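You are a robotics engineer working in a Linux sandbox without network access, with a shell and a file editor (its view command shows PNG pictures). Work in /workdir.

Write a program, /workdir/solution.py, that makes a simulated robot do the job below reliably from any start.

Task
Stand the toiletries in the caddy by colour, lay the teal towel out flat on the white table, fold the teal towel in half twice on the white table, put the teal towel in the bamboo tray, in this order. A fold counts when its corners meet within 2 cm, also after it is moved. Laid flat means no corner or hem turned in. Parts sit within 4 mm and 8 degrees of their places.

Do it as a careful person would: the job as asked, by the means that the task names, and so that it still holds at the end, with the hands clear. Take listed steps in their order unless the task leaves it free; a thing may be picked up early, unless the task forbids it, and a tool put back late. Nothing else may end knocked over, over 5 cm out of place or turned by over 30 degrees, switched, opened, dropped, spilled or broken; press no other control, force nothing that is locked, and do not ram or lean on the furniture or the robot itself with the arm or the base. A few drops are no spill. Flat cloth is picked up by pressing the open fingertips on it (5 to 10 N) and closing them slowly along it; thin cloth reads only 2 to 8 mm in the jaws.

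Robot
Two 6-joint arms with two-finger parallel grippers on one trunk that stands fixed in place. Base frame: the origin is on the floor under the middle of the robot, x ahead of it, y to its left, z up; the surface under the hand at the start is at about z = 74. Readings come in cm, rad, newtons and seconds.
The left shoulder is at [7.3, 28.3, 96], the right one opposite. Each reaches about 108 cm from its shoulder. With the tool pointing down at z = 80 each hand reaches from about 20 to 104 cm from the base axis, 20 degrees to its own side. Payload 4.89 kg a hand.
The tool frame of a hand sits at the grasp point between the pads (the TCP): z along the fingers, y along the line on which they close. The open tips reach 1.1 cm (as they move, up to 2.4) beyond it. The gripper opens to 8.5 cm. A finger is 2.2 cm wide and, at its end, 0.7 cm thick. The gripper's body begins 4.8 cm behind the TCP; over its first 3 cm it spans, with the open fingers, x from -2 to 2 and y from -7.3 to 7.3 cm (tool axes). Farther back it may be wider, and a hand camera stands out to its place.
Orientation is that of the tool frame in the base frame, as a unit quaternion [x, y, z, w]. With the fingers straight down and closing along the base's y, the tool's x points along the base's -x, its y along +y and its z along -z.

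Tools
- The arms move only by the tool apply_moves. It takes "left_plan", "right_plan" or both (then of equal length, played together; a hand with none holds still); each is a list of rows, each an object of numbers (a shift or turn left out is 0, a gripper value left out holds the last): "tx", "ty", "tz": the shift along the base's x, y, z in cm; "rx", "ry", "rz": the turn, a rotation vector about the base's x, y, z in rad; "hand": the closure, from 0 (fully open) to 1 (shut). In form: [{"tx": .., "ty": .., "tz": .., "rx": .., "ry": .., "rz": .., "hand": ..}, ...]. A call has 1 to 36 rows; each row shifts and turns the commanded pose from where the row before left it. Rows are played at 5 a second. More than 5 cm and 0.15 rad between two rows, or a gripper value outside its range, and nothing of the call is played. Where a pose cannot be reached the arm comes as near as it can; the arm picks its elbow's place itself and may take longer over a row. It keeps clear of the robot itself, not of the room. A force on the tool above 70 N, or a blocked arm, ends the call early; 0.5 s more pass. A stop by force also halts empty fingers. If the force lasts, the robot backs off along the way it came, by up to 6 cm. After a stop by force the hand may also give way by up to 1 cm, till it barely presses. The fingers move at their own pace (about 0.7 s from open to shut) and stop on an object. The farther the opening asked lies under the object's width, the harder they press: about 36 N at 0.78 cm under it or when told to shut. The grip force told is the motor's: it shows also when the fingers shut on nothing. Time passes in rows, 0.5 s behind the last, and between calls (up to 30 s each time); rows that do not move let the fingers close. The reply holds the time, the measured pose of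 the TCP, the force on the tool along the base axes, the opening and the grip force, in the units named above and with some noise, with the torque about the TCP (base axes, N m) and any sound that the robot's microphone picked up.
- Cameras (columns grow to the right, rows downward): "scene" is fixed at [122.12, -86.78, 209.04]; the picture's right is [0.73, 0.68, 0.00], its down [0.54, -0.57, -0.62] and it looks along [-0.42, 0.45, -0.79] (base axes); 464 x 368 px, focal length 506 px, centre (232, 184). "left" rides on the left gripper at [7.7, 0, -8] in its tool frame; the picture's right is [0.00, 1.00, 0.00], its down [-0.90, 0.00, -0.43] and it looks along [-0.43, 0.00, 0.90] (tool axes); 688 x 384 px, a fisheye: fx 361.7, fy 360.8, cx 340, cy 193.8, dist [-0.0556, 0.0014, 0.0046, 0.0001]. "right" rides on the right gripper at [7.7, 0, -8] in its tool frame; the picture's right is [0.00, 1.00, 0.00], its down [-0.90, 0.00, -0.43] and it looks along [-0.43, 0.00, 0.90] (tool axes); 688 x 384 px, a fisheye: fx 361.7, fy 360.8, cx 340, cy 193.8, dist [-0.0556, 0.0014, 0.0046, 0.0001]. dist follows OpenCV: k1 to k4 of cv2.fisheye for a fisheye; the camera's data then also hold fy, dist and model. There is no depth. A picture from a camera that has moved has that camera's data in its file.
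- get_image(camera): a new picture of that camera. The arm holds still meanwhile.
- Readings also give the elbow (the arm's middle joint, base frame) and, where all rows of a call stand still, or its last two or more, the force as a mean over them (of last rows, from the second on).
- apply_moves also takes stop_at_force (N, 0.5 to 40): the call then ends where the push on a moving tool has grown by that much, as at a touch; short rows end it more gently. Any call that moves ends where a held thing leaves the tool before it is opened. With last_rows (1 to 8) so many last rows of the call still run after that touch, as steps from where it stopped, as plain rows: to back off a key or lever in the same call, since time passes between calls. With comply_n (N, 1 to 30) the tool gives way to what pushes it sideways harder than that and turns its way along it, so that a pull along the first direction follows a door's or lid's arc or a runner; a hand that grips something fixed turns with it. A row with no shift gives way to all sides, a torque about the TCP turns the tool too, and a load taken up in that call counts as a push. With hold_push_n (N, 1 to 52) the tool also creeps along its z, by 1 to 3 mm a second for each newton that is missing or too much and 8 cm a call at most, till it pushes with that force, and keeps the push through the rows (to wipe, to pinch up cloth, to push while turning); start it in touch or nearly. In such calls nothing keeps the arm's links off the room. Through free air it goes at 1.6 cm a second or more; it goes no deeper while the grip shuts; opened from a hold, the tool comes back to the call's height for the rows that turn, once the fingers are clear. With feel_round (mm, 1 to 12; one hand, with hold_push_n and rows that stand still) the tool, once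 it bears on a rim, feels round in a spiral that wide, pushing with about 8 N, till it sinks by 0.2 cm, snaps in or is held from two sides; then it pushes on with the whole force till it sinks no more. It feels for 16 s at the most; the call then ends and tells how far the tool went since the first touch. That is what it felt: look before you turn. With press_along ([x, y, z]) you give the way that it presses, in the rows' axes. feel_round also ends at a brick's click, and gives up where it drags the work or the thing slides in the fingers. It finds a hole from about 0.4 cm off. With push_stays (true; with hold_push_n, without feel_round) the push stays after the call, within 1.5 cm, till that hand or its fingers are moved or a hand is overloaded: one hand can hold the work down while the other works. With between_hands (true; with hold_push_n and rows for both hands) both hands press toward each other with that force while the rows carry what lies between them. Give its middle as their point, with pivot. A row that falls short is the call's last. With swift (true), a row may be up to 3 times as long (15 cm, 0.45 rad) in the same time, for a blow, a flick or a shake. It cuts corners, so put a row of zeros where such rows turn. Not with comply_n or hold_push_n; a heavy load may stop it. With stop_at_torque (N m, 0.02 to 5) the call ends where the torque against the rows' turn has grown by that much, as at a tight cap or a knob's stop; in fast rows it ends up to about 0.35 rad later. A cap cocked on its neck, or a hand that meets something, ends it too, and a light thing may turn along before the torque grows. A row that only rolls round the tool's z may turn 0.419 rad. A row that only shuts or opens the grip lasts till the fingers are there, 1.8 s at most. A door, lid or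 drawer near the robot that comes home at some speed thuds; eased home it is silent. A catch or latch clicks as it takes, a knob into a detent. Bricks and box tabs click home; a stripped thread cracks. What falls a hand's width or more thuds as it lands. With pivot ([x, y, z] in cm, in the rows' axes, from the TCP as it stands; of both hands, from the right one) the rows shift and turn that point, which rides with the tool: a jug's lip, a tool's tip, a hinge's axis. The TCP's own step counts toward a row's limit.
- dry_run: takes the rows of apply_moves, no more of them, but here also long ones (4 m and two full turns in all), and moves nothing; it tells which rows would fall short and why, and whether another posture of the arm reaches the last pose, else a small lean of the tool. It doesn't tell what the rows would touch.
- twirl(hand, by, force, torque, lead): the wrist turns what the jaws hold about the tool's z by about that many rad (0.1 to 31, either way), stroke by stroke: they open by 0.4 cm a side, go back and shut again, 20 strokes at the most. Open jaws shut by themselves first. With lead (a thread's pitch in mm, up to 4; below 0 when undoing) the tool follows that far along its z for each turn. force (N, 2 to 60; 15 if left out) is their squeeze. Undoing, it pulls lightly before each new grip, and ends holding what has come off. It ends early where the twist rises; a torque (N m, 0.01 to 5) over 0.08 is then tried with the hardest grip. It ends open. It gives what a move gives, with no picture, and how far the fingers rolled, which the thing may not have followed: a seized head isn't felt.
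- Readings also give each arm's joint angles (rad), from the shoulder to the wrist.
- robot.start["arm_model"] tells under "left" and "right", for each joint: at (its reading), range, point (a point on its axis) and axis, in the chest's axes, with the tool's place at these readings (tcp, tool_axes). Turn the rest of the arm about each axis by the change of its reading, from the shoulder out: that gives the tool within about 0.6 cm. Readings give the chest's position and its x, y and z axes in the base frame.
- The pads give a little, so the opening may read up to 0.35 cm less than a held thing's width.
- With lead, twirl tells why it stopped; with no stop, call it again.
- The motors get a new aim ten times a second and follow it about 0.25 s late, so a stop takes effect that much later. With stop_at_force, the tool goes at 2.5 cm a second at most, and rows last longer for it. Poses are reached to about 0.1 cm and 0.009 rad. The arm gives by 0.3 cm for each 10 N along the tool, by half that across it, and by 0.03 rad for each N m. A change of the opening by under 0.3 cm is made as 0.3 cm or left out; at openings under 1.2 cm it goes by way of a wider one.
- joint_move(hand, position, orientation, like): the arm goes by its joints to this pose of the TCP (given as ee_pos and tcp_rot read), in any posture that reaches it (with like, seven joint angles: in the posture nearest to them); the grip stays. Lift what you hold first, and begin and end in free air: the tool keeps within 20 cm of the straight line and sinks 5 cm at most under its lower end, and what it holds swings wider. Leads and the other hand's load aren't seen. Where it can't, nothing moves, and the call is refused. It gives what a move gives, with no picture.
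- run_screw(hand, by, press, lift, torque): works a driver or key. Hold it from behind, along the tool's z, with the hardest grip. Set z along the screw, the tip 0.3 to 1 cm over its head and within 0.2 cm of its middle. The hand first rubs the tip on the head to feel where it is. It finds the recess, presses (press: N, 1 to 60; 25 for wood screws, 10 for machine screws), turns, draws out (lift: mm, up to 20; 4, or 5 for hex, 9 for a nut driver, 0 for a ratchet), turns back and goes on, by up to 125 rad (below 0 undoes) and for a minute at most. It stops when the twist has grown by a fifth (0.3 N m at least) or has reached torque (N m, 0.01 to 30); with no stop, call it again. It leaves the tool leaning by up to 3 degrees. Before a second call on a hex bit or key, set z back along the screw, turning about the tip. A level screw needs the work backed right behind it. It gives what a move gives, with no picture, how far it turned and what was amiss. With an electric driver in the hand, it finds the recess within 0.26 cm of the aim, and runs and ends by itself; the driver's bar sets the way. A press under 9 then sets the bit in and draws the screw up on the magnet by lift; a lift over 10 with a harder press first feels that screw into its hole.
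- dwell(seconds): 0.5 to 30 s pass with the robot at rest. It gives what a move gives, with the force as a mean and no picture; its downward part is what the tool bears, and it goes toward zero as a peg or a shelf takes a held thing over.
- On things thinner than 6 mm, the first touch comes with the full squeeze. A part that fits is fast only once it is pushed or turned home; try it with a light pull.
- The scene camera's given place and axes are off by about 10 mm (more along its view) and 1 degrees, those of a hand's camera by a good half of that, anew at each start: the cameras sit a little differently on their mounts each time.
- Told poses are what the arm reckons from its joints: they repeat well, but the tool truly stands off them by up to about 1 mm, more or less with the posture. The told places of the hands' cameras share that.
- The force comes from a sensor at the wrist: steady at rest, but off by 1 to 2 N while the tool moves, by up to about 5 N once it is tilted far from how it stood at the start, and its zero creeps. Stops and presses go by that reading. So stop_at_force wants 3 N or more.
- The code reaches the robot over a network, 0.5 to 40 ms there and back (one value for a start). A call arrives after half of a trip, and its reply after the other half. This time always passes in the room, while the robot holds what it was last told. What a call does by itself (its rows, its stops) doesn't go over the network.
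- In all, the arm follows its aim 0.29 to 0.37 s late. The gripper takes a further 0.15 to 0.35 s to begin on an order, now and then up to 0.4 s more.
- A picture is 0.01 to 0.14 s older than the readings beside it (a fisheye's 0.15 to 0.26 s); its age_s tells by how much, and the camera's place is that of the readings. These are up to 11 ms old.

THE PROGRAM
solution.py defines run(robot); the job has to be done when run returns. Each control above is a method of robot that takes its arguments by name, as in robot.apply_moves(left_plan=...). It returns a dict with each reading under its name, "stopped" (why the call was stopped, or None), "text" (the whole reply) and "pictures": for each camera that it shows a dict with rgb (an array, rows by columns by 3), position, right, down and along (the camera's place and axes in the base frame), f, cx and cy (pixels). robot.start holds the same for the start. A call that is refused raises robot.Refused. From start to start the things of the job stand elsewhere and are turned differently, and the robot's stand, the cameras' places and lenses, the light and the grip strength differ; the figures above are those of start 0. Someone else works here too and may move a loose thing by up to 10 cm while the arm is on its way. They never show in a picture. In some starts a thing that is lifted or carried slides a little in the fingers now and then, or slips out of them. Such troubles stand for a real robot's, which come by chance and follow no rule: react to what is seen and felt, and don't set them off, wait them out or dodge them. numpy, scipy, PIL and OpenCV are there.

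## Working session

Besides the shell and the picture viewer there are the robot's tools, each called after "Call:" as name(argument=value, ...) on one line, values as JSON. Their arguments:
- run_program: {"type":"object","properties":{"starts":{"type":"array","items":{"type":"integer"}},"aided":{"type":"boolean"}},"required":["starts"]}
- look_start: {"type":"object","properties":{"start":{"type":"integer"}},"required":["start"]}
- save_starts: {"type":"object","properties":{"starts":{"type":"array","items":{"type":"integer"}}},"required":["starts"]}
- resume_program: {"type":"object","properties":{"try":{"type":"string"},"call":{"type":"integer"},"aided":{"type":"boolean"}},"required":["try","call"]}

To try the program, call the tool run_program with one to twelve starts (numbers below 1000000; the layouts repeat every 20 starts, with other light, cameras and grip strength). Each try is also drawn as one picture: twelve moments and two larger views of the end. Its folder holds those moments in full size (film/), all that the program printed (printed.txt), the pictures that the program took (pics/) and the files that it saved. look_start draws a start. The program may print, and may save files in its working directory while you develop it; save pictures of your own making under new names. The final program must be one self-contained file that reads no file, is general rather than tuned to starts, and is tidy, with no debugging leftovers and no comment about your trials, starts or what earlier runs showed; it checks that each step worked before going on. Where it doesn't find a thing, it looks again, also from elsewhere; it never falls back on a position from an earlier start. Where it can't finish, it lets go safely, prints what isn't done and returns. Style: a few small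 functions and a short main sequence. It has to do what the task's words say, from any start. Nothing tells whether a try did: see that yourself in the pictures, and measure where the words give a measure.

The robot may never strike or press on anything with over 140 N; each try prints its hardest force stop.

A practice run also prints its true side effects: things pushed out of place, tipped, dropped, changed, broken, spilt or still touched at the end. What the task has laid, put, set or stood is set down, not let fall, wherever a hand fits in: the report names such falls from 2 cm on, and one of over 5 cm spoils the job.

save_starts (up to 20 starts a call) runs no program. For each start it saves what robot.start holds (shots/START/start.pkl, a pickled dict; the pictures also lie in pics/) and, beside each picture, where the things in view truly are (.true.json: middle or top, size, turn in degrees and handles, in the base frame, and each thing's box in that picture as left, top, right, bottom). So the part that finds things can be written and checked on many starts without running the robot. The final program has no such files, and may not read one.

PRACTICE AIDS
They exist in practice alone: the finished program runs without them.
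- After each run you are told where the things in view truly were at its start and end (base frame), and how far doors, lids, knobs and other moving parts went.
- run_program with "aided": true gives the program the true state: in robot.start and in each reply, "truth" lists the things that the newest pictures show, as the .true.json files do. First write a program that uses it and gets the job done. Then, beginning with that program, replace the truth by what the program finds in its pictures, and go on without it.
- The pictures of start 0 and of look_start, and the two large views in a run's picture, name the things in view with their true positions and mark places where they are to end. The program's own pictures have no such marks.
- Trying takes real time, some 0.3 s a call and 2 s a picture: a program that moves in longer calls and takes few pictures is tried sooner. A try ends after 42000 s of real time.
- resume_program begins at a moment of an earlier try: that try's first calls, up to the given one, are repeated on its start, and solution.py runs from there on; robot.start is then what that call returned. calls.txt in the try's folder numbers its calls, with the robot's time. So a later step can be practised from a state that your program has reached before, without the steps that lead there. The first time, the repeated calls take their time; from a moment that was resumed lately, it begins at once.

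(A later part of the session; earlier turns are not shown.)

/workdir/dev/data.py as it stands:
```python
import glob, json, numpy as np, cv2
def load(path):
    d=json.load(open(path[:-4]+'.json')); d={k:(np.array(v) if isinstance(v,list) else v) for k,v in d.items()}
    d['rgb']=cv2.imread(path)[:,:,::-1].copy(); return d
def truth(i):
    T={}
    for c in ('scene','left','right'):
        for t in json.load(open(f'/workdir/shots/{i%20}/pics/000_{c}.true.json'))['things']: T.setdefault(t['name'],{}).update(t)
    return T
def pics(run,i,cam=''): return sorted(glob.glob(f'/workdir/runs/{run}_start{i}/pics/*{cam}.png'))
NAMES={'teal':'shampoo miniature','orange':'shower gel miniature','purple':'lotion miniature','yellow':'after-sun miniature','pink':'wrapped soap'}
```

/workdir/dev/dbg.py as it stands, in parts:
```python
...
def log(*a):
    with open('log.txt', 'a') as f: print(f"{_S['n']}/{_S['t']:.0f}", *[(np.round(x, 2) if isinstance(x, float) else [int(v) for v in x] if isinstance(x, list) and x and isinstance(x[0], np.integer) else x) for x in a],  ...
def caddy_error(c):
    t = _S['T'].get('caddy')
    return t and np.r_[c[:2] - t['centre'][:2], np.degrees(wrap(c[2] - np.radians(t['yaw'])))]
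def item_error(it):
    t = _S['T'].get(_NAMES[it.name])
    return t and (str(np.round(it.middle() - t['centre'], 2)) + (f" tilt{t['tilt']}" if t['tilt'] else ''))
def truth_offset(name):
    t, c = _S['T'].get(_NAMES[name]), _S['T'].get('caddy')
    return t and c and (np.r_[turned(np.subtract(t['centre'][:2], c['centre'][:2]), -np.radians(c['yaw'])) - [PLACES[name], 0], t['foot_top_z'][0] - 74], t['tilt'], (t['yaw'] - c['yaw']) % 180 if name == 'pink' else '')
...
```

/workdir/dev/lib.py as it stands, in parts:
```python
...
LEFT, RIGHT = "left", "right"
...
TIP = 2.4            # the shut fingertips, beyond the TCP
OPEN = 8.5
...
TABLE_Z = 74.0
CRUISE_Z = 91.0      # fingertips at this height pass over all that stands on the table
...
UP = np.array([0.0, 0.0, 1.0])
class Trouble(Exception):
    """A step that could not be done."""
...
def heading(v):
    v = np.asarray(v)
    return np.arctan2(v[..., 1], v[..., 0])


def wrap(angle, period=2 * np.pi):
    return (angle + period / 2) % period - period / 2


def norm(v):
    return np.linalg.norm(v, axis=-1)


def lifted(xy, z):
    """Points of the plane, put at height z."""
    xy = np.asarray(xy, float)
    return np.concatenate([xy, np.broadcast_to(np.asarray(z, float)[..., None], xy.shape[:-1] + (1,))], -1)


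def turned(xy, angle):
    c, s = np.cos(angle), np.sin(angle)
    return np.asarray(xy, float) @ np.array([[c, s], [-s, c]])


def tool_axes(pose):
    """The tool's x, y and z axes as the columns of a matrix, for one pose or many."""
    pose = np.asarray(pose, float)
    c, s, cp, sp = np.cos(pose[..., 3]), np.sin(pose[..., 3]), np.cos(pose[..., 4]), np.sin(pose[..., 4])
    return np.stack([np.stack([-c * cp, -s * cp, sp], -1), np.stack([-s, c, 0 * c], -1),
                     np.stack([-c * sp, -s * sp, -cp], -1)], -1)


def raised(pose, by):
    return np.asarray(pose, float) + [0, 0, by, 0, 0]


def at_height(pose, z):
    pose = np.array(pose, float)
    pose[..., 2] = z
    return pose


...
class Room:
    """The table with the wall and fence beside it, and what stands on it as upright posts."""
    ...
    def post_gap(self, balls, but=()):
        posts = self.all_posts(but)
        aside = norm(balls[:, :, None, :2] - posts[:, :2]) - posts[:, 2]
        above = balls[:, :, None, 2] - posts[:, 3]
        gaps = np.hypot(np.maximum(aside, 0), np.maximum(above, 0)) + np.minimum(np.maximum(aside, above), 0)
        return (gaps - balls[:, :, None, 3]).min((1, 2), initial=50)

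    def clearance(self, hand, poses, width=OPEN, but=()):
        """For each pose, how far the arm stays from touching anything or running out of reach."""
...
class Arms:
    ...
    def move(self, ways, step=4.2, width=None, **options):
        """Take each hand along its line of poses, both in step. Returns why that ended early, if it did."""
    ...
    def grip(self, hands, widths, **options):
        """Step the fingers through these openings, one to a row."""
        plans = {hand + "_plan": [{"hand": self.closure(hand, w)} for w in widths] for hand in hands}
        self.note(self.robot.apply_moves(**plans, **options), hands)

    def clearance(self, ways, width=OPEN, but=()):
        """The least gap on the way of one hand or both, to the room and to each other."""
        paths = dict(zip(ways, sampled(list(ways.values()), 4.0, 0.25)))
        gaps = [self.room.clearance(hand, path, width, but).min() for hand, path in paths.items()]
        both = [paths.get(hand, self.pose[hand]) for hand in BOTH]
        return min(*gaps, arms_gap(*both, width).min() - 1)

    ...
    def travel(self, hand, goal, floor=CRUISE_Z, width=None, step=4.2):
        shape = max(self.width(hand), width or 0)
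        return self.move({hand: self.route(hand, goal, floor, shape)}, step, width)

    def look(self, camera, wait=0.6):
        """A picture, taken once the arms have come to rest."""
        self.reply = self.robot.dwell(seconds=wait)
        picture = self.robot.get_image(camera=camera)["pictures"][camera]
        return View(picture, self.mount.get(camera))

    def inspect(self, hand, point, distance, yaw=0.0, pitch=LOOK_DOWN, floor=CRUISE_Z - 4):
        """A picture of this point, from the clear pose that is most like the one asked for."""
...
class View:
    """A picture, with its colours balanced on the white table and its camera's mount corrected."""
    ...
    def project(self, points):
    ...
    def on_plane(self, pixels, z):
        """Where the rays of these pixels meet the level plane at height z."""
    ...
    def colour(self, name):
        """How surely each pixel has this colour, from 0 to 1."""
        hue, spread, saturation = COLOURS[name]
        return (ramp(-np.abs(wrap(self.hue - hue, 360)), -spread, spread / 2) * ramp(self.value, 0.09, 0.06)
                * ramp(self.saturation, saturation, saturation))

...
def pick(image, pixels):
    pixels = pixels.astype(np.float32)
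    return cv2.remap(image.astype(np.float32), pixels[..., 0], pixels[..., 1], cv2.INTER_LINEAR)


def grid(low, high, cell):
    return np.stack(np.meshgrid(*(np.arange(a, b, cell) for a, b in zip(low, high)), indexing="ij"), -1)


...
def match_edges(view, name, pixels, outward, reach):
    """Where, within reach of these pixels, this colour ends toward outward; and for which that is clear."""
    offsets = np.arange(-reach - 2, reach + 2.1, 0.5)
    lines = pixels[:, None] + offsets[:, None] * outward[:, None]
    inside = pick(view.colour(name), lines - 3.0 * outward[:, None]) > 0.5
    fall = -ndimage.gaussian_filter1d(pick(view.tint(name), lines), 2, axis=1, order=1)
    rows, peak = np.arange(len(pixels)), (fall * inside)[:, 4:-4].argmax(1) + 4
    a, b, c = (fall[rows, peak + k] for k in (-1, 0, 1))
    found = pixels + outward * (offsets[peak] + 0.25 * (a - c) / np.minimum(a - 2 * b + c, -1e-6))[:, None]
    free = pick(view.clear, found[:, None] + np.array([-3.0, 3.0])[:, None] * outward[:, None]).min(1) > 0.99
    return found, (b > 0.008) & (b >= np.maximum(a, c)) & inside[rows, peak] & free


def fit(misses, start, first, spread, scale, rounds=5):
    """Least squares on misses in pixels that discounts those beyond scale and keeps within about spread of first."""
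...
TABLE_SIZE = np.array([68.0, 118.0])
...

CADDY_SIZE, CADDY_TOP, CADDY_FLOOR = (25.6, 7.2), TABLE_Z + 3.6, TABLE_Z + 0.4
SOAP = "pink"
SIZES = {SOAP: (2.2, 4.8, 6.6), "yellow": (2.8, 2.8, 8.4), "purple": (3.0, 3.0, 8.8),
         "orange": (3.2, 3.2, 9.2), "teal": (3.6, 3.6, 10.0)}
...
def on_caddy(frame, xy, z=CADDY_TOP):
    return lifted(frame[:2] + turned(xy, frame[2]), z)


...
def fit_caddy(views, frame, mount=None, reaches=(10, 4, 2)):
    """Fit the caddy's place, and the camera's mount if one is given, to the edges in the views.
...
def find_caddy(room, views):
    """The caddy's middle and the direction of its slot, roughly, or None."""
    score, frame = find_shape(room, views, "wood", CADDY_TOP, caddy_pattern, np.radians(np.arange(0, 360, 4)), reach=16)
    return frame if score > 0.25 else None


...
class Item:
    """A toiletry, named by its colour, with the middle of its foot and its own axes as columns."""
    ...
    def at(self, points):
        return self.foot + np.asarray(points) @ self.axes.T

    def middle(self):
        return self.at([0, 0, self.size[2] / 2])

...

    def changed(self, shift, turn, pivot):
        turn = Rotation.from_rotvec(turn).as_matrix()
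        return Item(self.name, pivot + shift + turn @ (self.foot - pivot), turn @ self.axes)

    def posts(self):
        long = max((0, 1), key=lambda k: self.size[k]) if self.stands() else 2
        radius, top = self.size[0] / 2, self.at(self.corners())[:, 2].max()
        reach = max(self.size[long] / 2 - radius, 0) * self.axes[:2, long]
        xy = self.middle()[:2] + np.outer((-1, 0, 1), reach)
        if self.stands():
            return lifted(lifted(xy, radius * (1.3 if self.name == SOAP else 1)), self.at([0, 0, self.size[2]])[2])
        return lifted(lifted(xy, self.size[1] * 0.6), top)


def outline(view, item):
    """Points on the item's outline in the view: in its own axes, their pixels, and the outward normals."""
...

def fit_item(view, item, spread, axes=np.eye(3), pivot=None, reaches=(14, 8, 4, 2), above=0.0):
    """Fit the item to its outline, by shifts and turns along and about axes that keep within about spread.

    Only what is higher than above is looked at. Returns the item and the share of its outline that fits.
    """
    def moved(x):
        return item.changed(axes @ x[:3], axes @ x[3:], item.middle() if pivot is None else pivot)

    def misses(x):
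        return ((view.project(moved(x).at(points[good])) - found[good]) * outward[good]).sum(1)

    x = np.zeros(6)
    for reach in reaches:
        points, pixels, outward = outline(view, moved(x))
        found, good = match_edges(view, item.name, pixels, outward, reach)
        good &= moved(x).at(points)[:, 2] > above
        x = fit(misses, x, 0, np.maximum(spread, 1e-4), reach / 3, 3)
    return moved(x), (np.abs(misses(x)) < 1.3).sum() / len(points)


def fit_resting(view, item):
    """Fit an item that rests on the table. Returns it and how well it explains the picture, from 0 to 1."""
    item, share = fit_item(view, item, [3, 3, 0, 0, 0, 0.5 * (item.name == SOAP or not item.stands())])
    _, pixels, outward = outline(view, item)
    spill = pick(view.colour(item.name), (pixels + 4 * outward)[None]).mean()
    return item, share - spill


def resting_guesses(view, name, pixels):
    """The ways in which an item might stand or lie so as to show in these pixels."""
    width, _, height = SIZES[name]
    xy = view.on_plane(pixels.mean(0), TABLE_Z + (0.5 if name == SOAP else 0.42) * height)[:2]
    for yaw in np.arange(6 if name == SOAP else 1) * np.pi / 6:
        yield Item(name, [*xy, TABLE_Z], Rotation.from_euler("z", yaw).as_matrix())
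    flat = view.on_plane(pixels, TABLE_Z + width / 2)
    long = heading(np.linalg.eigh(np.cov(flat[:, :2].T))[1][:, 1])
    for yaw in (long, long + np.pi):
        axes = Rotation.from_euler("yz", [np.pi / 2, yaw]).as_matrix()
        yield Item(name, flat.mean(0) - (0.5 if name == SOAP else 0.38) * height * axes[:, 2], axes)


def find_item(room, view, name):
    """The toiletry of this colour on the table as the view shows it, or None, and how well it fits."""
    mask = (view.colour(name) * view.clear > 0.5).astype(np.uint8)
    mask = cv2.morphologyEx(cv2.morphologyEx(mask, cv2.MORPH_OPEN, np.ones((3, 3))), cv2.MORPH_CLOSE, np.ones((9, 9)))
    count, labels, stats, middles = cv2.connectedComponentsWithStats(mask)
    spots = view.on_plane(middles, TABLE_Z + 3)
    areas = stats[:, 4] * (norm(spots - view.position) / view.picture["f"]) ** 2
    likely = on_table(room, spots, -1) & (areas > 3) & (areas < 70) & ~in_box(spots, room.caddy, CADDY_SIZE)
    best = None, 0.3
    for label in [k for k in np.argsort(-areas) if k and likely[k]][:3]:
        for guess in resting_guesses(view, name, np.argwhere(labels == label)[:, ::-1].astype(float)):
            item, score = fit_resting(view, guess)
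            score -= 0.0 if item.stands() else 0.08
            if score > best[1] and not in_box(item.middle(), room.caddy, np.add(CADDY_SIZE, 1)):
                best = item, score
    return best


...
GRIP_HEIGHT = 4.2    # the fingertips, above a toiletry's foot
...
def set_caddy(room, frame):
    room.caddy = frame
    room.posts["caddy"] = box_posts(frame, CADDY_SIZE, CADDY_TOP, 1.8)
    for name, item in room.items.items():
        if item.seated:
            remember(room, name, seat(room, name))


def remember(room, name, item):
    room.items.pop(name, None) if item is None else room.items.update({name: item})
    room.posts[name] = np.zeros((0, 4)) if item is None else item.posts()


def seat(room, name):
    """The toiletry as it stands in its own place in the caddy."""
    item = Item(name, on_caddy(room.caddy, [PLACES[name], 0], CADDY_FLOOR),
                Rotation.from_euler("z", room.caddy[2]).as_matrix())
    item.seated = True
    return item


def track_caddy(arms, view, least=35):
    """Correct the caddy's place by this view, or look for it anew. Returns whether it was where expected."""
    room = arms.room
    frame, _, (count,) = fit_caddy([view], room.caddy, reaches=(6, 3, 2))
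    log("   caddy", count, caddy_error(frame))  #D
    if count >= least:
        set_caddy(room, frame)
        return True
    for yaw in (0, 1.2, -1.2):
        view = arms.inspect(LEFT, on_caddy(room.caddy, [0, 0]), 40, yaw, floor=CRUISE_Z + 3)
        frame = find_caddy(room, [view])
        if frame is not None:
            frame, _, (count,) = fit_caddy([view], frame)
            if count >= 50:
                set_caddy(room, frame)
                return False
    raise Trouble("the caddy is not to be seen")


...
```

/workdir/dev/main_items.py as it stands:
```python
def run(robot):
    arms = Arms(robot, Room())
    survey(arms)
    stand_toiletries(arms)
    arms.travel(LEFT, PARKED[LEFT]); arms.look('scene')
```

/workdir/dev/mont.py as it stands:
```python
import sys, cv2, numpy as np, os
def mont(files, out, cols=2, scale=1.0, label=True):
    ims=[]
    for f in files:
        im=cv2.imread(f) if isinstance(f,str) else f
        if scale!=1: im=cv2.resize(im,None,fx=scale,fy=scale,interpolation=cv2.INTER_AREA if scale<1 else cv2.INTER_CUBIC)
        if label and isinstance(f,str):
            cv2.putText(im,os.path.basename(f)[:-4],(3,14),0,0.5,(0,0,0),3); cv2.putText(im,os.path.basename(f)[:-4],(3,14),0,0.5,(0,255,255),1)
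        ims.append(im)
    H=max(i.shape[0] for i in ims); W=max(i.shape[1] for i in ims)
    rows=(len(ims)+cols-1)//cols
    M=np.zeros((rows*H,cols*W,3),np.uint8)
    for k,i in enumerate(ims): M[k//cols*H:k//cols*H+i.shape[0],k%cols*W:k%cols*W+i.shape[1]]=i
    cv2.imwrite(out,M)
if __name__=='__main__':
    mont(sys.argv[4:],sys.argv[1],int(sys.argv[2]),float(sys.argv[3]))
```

```bash
cd /workdir/dev; cat > t_o.py <<'E'
from lib import *
from data import *
from mont import mont
import re
def mount_of(run,i):
    l=[x for x in open(f'/workdir/runs/{run}_start{i}/log.txt') if 'cal left' in x][-1]; a=re.findall(r'\[([^\]]*)\]',l)
    return np.r_[np.fromstring(a[0],sep=' '),np.radians(np.fromstring(a[1],sep=' '))]
def closest(run,i,k,rank=0):
    T=truth(i); c=np.array(T[NAMES[k]]['centre']); m=mount_of(run,i)
    fs=pics(run,i,'left'); d=[abs(json.load(open(f[:-4]+'.json'))['position'][2]-88.6)*0.7+norm(np.array(json.load(open(f[:-4]+'.json'))['position'])[:2]-c[:2])+1e-3*n for n,f in enumerate(fs)]
    f=sorted(np.array(fs)[np.array(d)<min(d)+0.5])[rank]
    return View(load(f),m),Item(k,[*c[:2],74],Rotation.from_euler('z',T[NAMES[k]]['yaw'],degrees=True).as_matrix())
if __name__=='__main__':
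  ims=[]
  for i,k in ((1,'yellow'),(1,'teal'),(0,'purple'),(5,'orange'),(10,'pink'),(3,'teal')):
    v,it=closest('007',i,k)
    im=cv2.resize(v.picture['rgb'][130:384,270:410,::-1],None,fx=2,fy=2,interpolation=cv2.INTER_CUBIC)
    pts,pix,out=outline(v,it); f,g=match_edges(v,k,pix,out,8)
    for p in pix: cv2.circle(im,tuple(((p-[270,130]+.5)*2).astype(int)),1,(0,0,255),-1)
    for p in f[g]: cv2.circle(im,tuple(((p-[270,130]+.5)*2).astype(int)),1,(0,255,0),-1)
    ims.append(im)
  mont(ims,'m.png',6)
E
python3 t_o.py
```

```text
(no output)
```

View /workdir/dev/m.png

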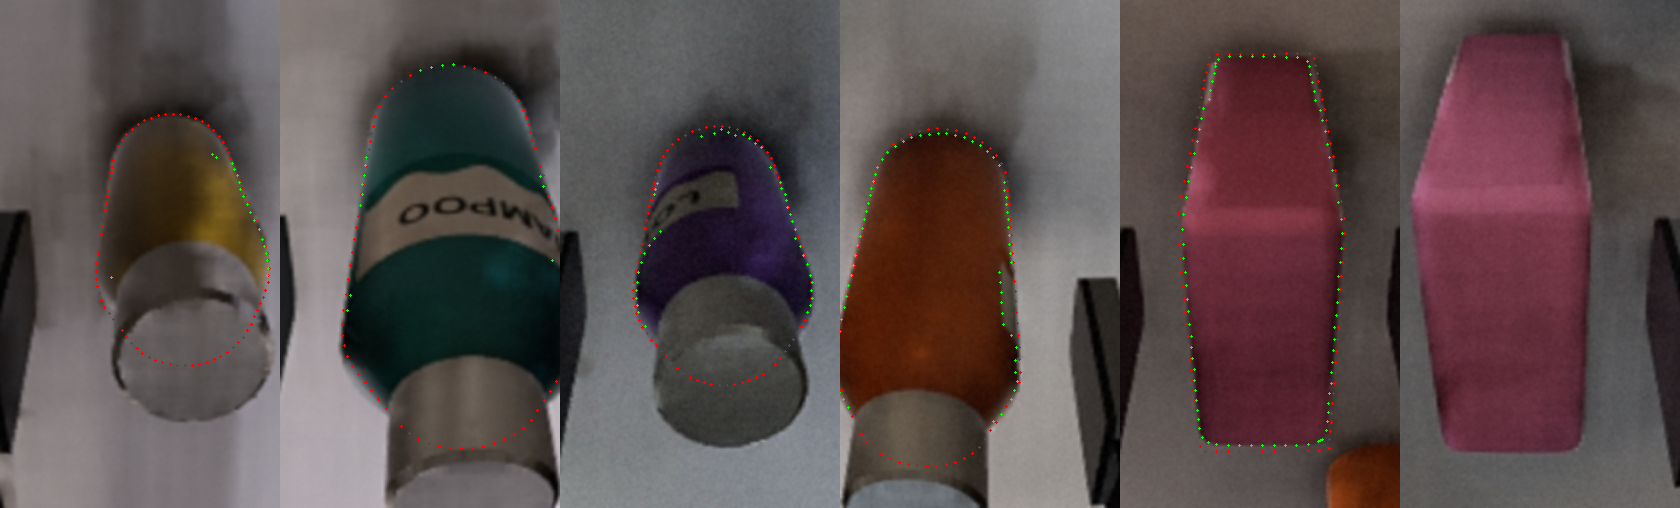

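```bash
cd /workdir && python3 - <<'E'
s=open('src/d_find.py').read()
s=s.replace("TABLE_Z + 3.6, TABLE_Z + 0.4","TABLE_Z + 3.6, TABLE_Z + 0.8")
a=s.index('    def changed('); b=s.index('    def posts(')
s=s[:a]+'''    def shifted(self, x):
        """The item moved over the table by x and y, and turned about its middle."""
        turn = Rotation.from_euler("z", x[2]).as_matrix()
        return Item(self.name, self.middle() + lifted(x[:2], 0) + turn @ (self.foot - self.middle()), turn @ self.axes)

'''+s[b:]
a=s.index('def fit_item('); b=s.index('def resting_guesses')
s=s[:a]+'''def fit_item(views, item, reaches=(14, 8, 4, 2)):
    """Fit a resting item to its outlines. Returns it and how well it explains the views, from 0 to 1."""
    def misses(x):
        return np.concatenate([((view.project(item.shifted(x).at(points)) - found) * outward).sum(1)
                               for view, points, found, outward in matches])

    x, spread = np.zeros(3), np.array([3, 3, 0.5 if item.name == SOAP or not item.stands() else 0.001])
    for reach in reaches:
        matches, spill = [], []
        for view in views:
            points, pixels, outward = outline(view, item.shifted(x))
            found, good = match_edges(view, item.name, pixels, outward, reach)
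            matches.append((view, points[good], found[good], outward[good]))
            spill.append(pick(view.colour(item.name), (pixels + 4 * outward)[None]))
        x = fit(misses, x, 0, spread, reach / 3, 3)
    return item.shifted(x), (np.abs(misses(x)) < 1.6).sum() / np.size(spill) - np.mean(spill)


'''+s[b:]
s=s.replace("fit_resting(view, guess)","fit_item([view], guess)")
a=s.index('    flat = view.on_plane(pixels'); b=s.index('def find_item')
s=s[:a]+'''    for roll, thick in ((0, width), (np.pi / 2, depth))[:2 if name == SOAP else 1]:
        flat = view.on_plane(pixels, TABLE_Z + thick / 2)
        long = np.linalg.eigh(np.cov(flat[:, :2].T))[1][:, 1]
        vivid = np.cov(flat[:, :2] @ long, view.saturation[tuple(pixels[:, ::-1].astype(int).T)])[0, 1]
        for sense in (np.sign(vivid),) if name == SOAP else (1, -1):  # the soap is pale toward its foot
            axes = Rotation.from_euler("zyz", [roll, np.pi / 2, heading(sense * long)]).as_matrix()
            yield Item(name, flat.mean(0) - (0.5 if name == SOAP else 0.38) * height * axes[:, 2], axes)


'''+s[b:]
s=s.replace("    width, _, height = SIZES[name]\n    xy","    width, depth, height = SIZES[name]\n    xy")
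open('src/d_find.py','w').write(s)
s=open('src/c_view.py').read()
s=s.replace("    inside = pick(view.colour(name), lines - 3.0 * outward[:, None]) > 0.5\n","    inside = np.max([pick(view.colour(name), lines - back * outward[:, None]) for back in (3, 6)], 0) > 0.5\n").replace("(b > 0.008)","(b > 0.005)")
open('src/c_view.py','w').write(s)
s=open('src/e_items.py').read()
a=s.index('def track_caddy')
s=s[:a]+'''def track_caddy(arms, view):
    """Correct the caddy's place by this view, or look for it anew. Returns whether it was where expected."""
    room = arms.room
    frame, _, (count,) = fit_caddy([view], room.caddy, reaches=(6, 3, 2))
    log("   caddy", count, caddy_error(frame))  #D
    if count >= 40:
        set_caddy(room, frame)
        return True
    for yaw in (0, 1.2, -1.2):
        view = arms.inspect(LEFT, on_caddy(room.caddy, [0, 0]), 40, yaw, 0.2, floor=CRUISE_Z + 3)
        frame = find_caddy(room, [view])
        if frame is not None:
            frame, _, (count,) = fit_caddy([view], frame)
            if count >= 50:
                there = norm(frame - room.caddy) < 0.5
                set_caddy(room, frame)
                return there
    raise Trouble("the caddy is not to be seen")


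def locate(arms, name):
    """Find a toiletry on the table and fix its place from two sides: where it was last seen, else anywhere."""
    room = arms.room
    spots = [[x, y] for y in (0.8, 0.55, 0.25) for x in (0.25, 0.7)] * TABLE_SIZE + room.low
    stands = [(lifted(spot, TABLE_Z), 42, 0) for spot in spots]
    if name in room.items:
        stands = [(room.items[name].middle(), distance, yaw) for distance, yaw in ((23, 0.7), (38, -0.5))] + stands
    for point, distance, yaw in stands:
        views = [arms.inspect(LEFT, point, distance, yaw, -0.1)]
        item = find_item(room, views[0], name)[0]
        for turn in (-1.5, 1.5, -0.7):
            if item is None:
                break
            views.append(arms.inspect(LEFT, item.middle(), 22, yaw + turn, -0.1))
            again = find_item(room, views[-1], name)[0]
            for guess in (again, item) if again else (item,):
                both, score = fit_item(views[-2:], guess, (6, 4, 2))
                log("   both", round(score, 2), both.stands(), item_error(both))  #D
                if score > 0.42 and (both.stands() or again and not (item.stands() or again.stands())):
                    remember(room, name, both)
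                    return both
            item = again or item
    raise Trouble(f"the {name} toiletry is not to be seen")


# ---------------------------------------------------------------- standing the toiletries in the caddy

def way_down(arms, item, poses, widths):
    """For each pose that grips this item, the clearance on the way down to it with these openings."""
    but = (item.name, "caddy") if item.seated else (item.name,)
    return np.array([min(arms.room.clearance(LEFT, [raised(pose, up) for up in (0, 3, 7, 13)], width, but).min(), 1.6)
                     for pose, width in zip(poses, np.broadcast_to(widths, len(poses)))])


def upright_grips(item, pitch):
    """Poses that grip a standing item at this pitch, and the width that each holds."""
    step = np.pi / 2 if item.name == SOAP else np.pi / 12
    yaws = np.arange(-np.pi, np.pi, step) + heading(item.axes[:, 0]) % step * (item.name == SOAP)
    across = np.abs(np.sin(yaws - heading(item.axes[:, 0]))) > 0.7
    return (np.array([[*item.at([0, 0, GRIP_HEIGHT]), yaw, pitch] for yaw in yaws]),
            np.where(across, item.size[0], item.size[1]))


def plan_grip(arms, item, pitches=(0, 0.2, 0.4, -0.2, 0.6, -0.4)):
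    """The best way to take a standing item and put it in its place: clearance, both poses and the width held."""
    best, goal = None, seat(arms.room, item.name)
    for pitch in pitches:
        (takes, widths), (puts, put_widths) = upright_grips(item, pitch), upright_grips(goal, pitch)
        take_gaps, put_gaps = way_down(arms, item, takes, widths + 2.2), way_down(arms, goal, puts, put_widths + 1.0)
        gaps = np.minimum.outer(take_gaps, put_gaps) - 9 * np.not_equal.outer(widths, put_widths)
        turns = np.abs(np.subtract.outer(takes[:, 3], puts[:, 3])) + np.abs(takes[:, 3:4]) + np.abs(puts[:, 3])
        scores = gaps + 0.2 * np.add.outer(take_gaps, put_gaps) - 0.8 * abs(pitch) - 0.04 * turns + 0.2 * put_widths
        i, j = np.unravel_index(scores.argmax(), scores.shape)
        if best is None or scores[i, j] > best[0]:
            best = scores[i, j], gaps[i, j], takes[i], puts[j], widths[i]
    return best[1:]


def holds(arms, width):
    return abs(arms.width(LEFT) - width + 0.1) < 0.45


def let_go(arms, width):
    """Open a little, so that the item can right itself between the fingers, and rise."""
    arms.grip([LEFT], [width + 0.3] * 3 + [width + 1.0])
    arms.move({LEFT: [at_height(arms.pose[LEFT], max(CRUISE_Z, arms.pose[LEFT][2]))]}, step=2.0)


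def take(arms, item, pose, width):
    """Grip the item, if a last look finds it still in its place. Returns whether it is held."""
    opening = min(width + 2.2, OPEN)
    arms.travel(LEFT, raised(pose, 9), width=opening)
    seen, score = fit_item([arms.look(LEFT)], item, (8, 4, 2))
    log("   over", round(score, 2), item_error(seen))  #D
    if score < 0.12 or norm(seen.middle() - item.middle()) > 0.7:
        return False
    if not arms.move({LEFT: [pose]}, step=1.5, stop_at_force=5):
        arms.grip([LEFT], np.linspace(width + 1.4, width - 0.8, 6))
        log("   grip", arms.width(LEFT), width)  #D
        if holds(arms, width):
            return True
    let_go(arms, opening - 1.0)
    return False


def set_down(arms, pose, width):
    """Stand the held item on the table by this pose, feeling for the table."""
    arms.travel(LEFT, raised(pose, 3), step=2.5)
    if holds(arms, width):
        arms.move({LEFT: [raised(pose, -1)]}, step=0.2, stop_at_force=4)
    let_go(arms, width)


def rim_contact(arms):
    """Press the held item lightly on what stops it, and tell from the torque where on its foot that is."""
    loads = []
    for by in (-0.13, 0.55):
        arms.move({LEFT: [raised(arms.pose[LEFT], by)]})
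        arms.reply = arms.robot.dwell(seconds=0.5)
        loads.append(np.r_[arms.force(LEFT), arms.reply["left_ft_torque"]])
    force, torque = np.split(loads[0] - loads[1], 2)
    foot = TIP * tool_axes(arms.pose[LEFT])[:, 2] - GRIP_HEIGHT * UP
    log("      load", force, torque)  #D
    return np.cross(UP, 100 * torque - np.cross(foot, force))[:2] / max(force[2], 1) * (force[2] > 1)


def ease_in(arms, name, pose, width):
    """Lower the item into its hole; where it meets the rim, lift it and shift away from there."""
    rim = pose[2] + CADDY_TOP - CADDY_FLOOR
    pose, last = raised(pose, -0.5), np.zeros(2)
    for _ in range(14):
        arms.move({LEFT: [at_height(pose, arms.pose[LEFT][2])]})
        arms.move({LEFT: [pose]}, step=0.15, stop_at_force=4)
        log("   down", round(arms.pose[LEFT][2] - rim, 2), truth_offset(name))  #D
        if not holds(arms, width):
            return False
        if arms.pose[LEFT][2] < rim - 1.0:
            arms.grip([LEFT], [width - 0.8] * 3, hold_push_n=4, press_along=[0, 0, -1])
            return True
        contact = turned(rim_contact(arms), -arms.room.caddy[2]) / SIZES[name][:2]
        away = -contact / (norm(contact) + 1e-6)
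        log("      away", away, contact)  #D
        pose[:2] += turned(away * (0.17 if away @ last > 0.7 else 0.1), arms.room.caddy[2])
        last = away
    arms.move({LEFT: [at_height(arms.pose[LEFT], CRUISE_Z)]}, step=2.0)
    return False


def stow(arms, item):
    """Take a standing item to its place in the caddy. Returns whether it went home."""
    room, name = arms.room, item.name
    gap, pose, put, width = plan_grip(arms, item)
    log(name, item_error(item), "gap", round(gap, 2), pose, put, width)  #D
    if not take(arms, item, pose, width):
        return False
    before = room.caddy
    arms.travel(LEFT, at_height(put, CRUISE_Z), step=2.2)
    for above in (5.0, 1.3):
        if holds(arms, width) and track_caddy(arms, arms.look(LEFT)):
            put = np.r_[seat(room, name).at([0, 0, GRIP_HEIGHT]), put[3] + wrap(room.caddy[2] - before[2]), put[4]]
            before = room.caddy
            arms.move({LEFT: [at_height(put, CRUISE_Z)]} if arms.pose[LEFT][2] > CRUISE_Z - 1 else
                      {LEFT: [at_height(put, arms.pose[LEFT][2])]}, step=2.2)
            arms.move({LEFT: [at_height(put, CADDY_TOP + GRIP_HEIGHT + above)]}, step=1.0, stop_at_force=5)
        else:
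            break
    else:
        if ease_in(arms, name, put, width):
            let_go(arms, width)
            return True
    set_down(arms, pose, width) if holds(arms, width) else let_go(arms, width)
    return False


def stand_up(arms, item):
    """Take a lying item by a slanted grip, swing it upright, and stand it on a free spot."""
    room, width, plans = arms.room, item.size[1 if abs(item.axes[2, 0]) > 0.7 else 0], []
    spots = [xy for xy in grid(room.low + 12, room.high - 20, 8).reshape(-1, 2) if xy[1] > -10
             and room.post_gap(np.array([[[*xy, TABLE_Z + 1, 0]]]), [item.name]) > 8]
    for lean, sense in itertools.product((0.8, 0.6, 0.4), (1, -1)):
        point = item.at([0, 0, GRIP_HEIGHT - 0.8])
        pose = np.r_[point[:2], max(TABLE_Z + 0.5 + lean * 0.8, point[2] - 0.6),
                     wrap(heading(sense * item.axes[:, 2])), sense * lean]
        puts = np.array([[*xy, TABLE_Z + GRIP_HEIGHT - 0.8, yaw, sense * (lean - np.pi / 2)]
                         for xy in spots for yaw in np.arange(-3, 3.1, 0.5)])
        gaps = np.min([room.clearance(LEFT, raised(puts, up), width + 1, [item.name]) for up in (0, 14)], 0)
        put = puts[np.argmax(np.minimum(gaps, 3) - 0.02 * norm(puts[:, :2] - point[:2]) - 0.1 * abs(puts[:, 3] - pose[3]))]
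        plans.append((min(way_down(arms, item, [pose], width + 2.2)[0], gaps.max()), pose, put))
    gap, pose, put = max(plans, key=lambda plan: plan[0])
    log(item.name, "lies", item_error(item), "gap", round(gap, 2), pose, put)  #D
    if take(arms, item, pose, width):
        set_down(arms, put, width)
        remember(room, item.name, Item(item.name, lifted(put[:2], TABLE_Z), np.eye(3)))


def is_seated(arms, name):
    """Whether the item's colour shows where it would stand, from two sides."""
    item = seat(arms.room, name)
    for turn in (np.pi / 2, -np.pi / 2):
        view = arms.inspect(LEFT, item.middle(), 24, wrap(arms.room.caddy[2] + turn), 0.0)
        if not track_caddy(arms, view):
            return is_seated(arms, name)
        seen, score = fit_item([view], seat(arms.room, name), (4, 2))
        log("   seated", round(score, 2), seen.foot - item.foot, truth_offset(name))  #D
        if score > 0.1 and norm(seen.foot - seat(arms.room, name).foot) < 0.6:
            return True
    return False


def stand_toiletries(arms):
    room = arms.room
    for _ in range(len(SIZES) + 8):
        left = [name for name in SIZES if name not in room.items or not room.items[name].seated]
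        if not left:
            return
        name = max(left, key=lambda name: name in room.items and min(plan_grip(arms, room.items[name])[0], 1.0))
        item = locate(arms, name)
        if not item.stands():
            stand_up(arms, item)
        elif stow(arms, item):
            remember(room, name, seat(room, name))
            if not is_seated(arms, name):
                remember(room, name, None)
    raise Trouble("the toiletries would not all go into the caddy")
'''
open('src/e_items.py','w').write(s)
E
sh dev/build.sh dev/main_items.py dev/dbg.py; python3 -c "import solution"; cd dev; python3 t_i.py 2>&1 | cut -c1-210 | head -5
cat > t_p.py <<'E'
from lib import *
from data import *
import time
np.set_printoptions(precision=2,suppress=True,linewidth=200)
class A: pass
for i in range(20):
    T=truth(i); room=Room(); tb=np.array(T['white table']['top'][:2]); room.low,room.high=tb-[34,59],tb+[34,59]
    set_caddy(room,np.r_[T['caddy']['centre'][:2],np.radians(T['caddy']['yaw'])]); room.posts['vase']=np.array([[*(tb+[25,45]),7,89.5]])
    for k,n in NAMES.items(): remember(room,k,Item(k,[*T[n]['centre'][:2],74],Rotation.from_euler('z',T[n]['yaw'],degrees=True).as_matrix()))
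    a=A(); a.room=room; o=[]; left=list(SIZES); t0=time.time()
    while left:
        k=max(left,key=lambda k:min(plan_grip(a,room.items[k])[0],1.0)); g,p,q,w=plan_grip(a,room.items[k]); left.remove(k); remember(room,k,seat(room,k))
        o.append(f'{k[:2]} {g:.1f} p{p[4]:.1f}'+(f' w{w}' if k==SOAP else ''))
    print(i,' | '.join(o),round(time.time()-t0))
E
python3 t_p.py
```

```text
0 te  666777777  6 0.16 | or  5665 7466    0.21 | pu 5 [S1:0.64]65 6   655 0.26 | ye 56[S1:0.56]565667 365 0.22 | pi 5 [S1:0.50].6 6   [L3:0.45]56 0.12 10
1 te 63636 .5644.6 0.24 | or 5[S2:0.37]55  6636.76 0.19 | pu ..567776 6.65 0.15 | ye 655 6 6 67 .4 0.42 | pi 66964 [S2:0.33][S2:0.30] 5545 0.13 11
2 te 7 776 5767 77 0.20 | or 6 5 7 8 86 77 0.34 | pu  667374   .   0.25 | ye 33456 6 56356 0.22 | pi 8 6[S1:0.49]5 4 38 45 0.25 10
3 te  6677787776 6 0.16 | or  6765474657 7 0.18 | pu  555.56366. 5 0.28 | ye 54.36 [S1:0.60]677 54 0.32 | pi  6664[S1:0.31]44555 6 0.16 10
4 te 879777887 747 0.20 | or 6 [S1:0.63]46 7 56 4  0.40 | pu 44555.6 5 .67 0.21 | ye 55.563.66535. 0.28 | pi 7686 .555 575 0.22 10
0 pi 1.6 p0.4 w2.2 | ye 1.6 p0.0 | pu 1.6 p0.2 | or 1.6 p0.0 | te 1.6 p0.0 4
1 pi 1.6 p0.0 w4.8 | ye 1.6 p0.2 | pu 1.6 p0.0 | or 1.6 p0.0 | te 1.6 p0.0 3
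2 pi 1.6 p0.0 w4.8 | ye 1.6 p0.0 | pu 1.6 p0.0 | or 1.6 p0.0 | te 1.6 p0.0 4
3 pi 1.6 p0.2 w4.8 | ye 1.6 p0.0 | pu 1.6 p0.0 | or 1.5 p0.0 | te 1.6 p0.0 4
4 pi 1.6 p0.0 w4.8 | ye 1.6 p0.0 | pu 1.6 p0.0 | or 1.6 p0.0 | te 1.6 p0.0 4
5 pi 1.6 p0.0 w4.8 | ye 1.6 p0.0 | pu 1.6 p0.0 | or 1.6 p0.0 | te 1.6 p0.0 4
6 pi 1.6 p0.0 w4.8 | ye 1.5 p0.0 | pu 1.6 p0.0 | or 1.6 p0.0 | te 1.6 p0.2 4
7 pi 1.6 p-0.4 w4.8 | ye 1.6 p0.2 | pu 1.6 p0.0 | or 1.6 p0.0 | te 1.6 p0.2 4
8 pi 1.6 p0.4 w4.8 | ye 1.6 p0.0 | pu 1.6 p0.0 | or 1.6 p0.0 | te 1.6 p0.0 4
9 pi 1.2 p0.2 w4.8 | ye 1.6 p0.0 | pu 1.6 p0.0 | or 1.6 p0.0 | te 1.6 p0.0 4
10 pi 1.6 p0.0 w4.8 | ye 1.6 p0.0 | pu 1.6 p0.0 | or 1.6 p0.2 | te 1.5 p0.4 3
11 pi 1.6 p0.0 w4.8 | ye 1.6 p0.0 | pu 1.6 p-0.2 | or 1.6 p0.0 | te 1.6 p0.0 4
12 pi 1.6 p0.0 w2.2 | ye 1.6 p0.0 | pu 1.6 p0.0 | or 1.6 p0.0 | te 1.6 p0.0 3
13 pi 1.6 p0.0 w4.8 | ye 1.6 p0.0 | pu 1.6 p0.0 | or 1.6 p0.2 | te 1.6 p0.0 4
14 pi 1.6 p0.0 w4.8 | ye 1.6 p0.0 | pu 1.6 p0.0 | or 1.6 p0.0 | te 1.6 p-0.2 4
15 pi 1.6 p0.0 w4.8 | ye 1.6 p0.0 | pu 1.6 p0.0 | or 1.6 p0.0 | te 1.6 p0.0 4
16 pi 1.6 p0.0 w4.8 | ye 1.6 p0.0 | pu 1.6 p0.0 | or 1.6 p0.0 | te 1.6 p0.0 4
17 pi 1.6 p0.0 w4.8 | ye 1.6 p0.0 | pu 1.6 p0.0 | or 1.6 p0.0 | te 1.6 p0.0 3
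18 pi 1.6 p0.2 w4.8 | ye 1.6 p0.0 | pu 1.6 p0.0 | or 1.6 p0.0 | te 1.6 p0.2 3
19 pi 1.6 p0.0 w4.8 | ye 1.6 p0.0 | pu 1.6 p0.2 | or 1.6 p0.0 | te 1.6 p0.0 3
```

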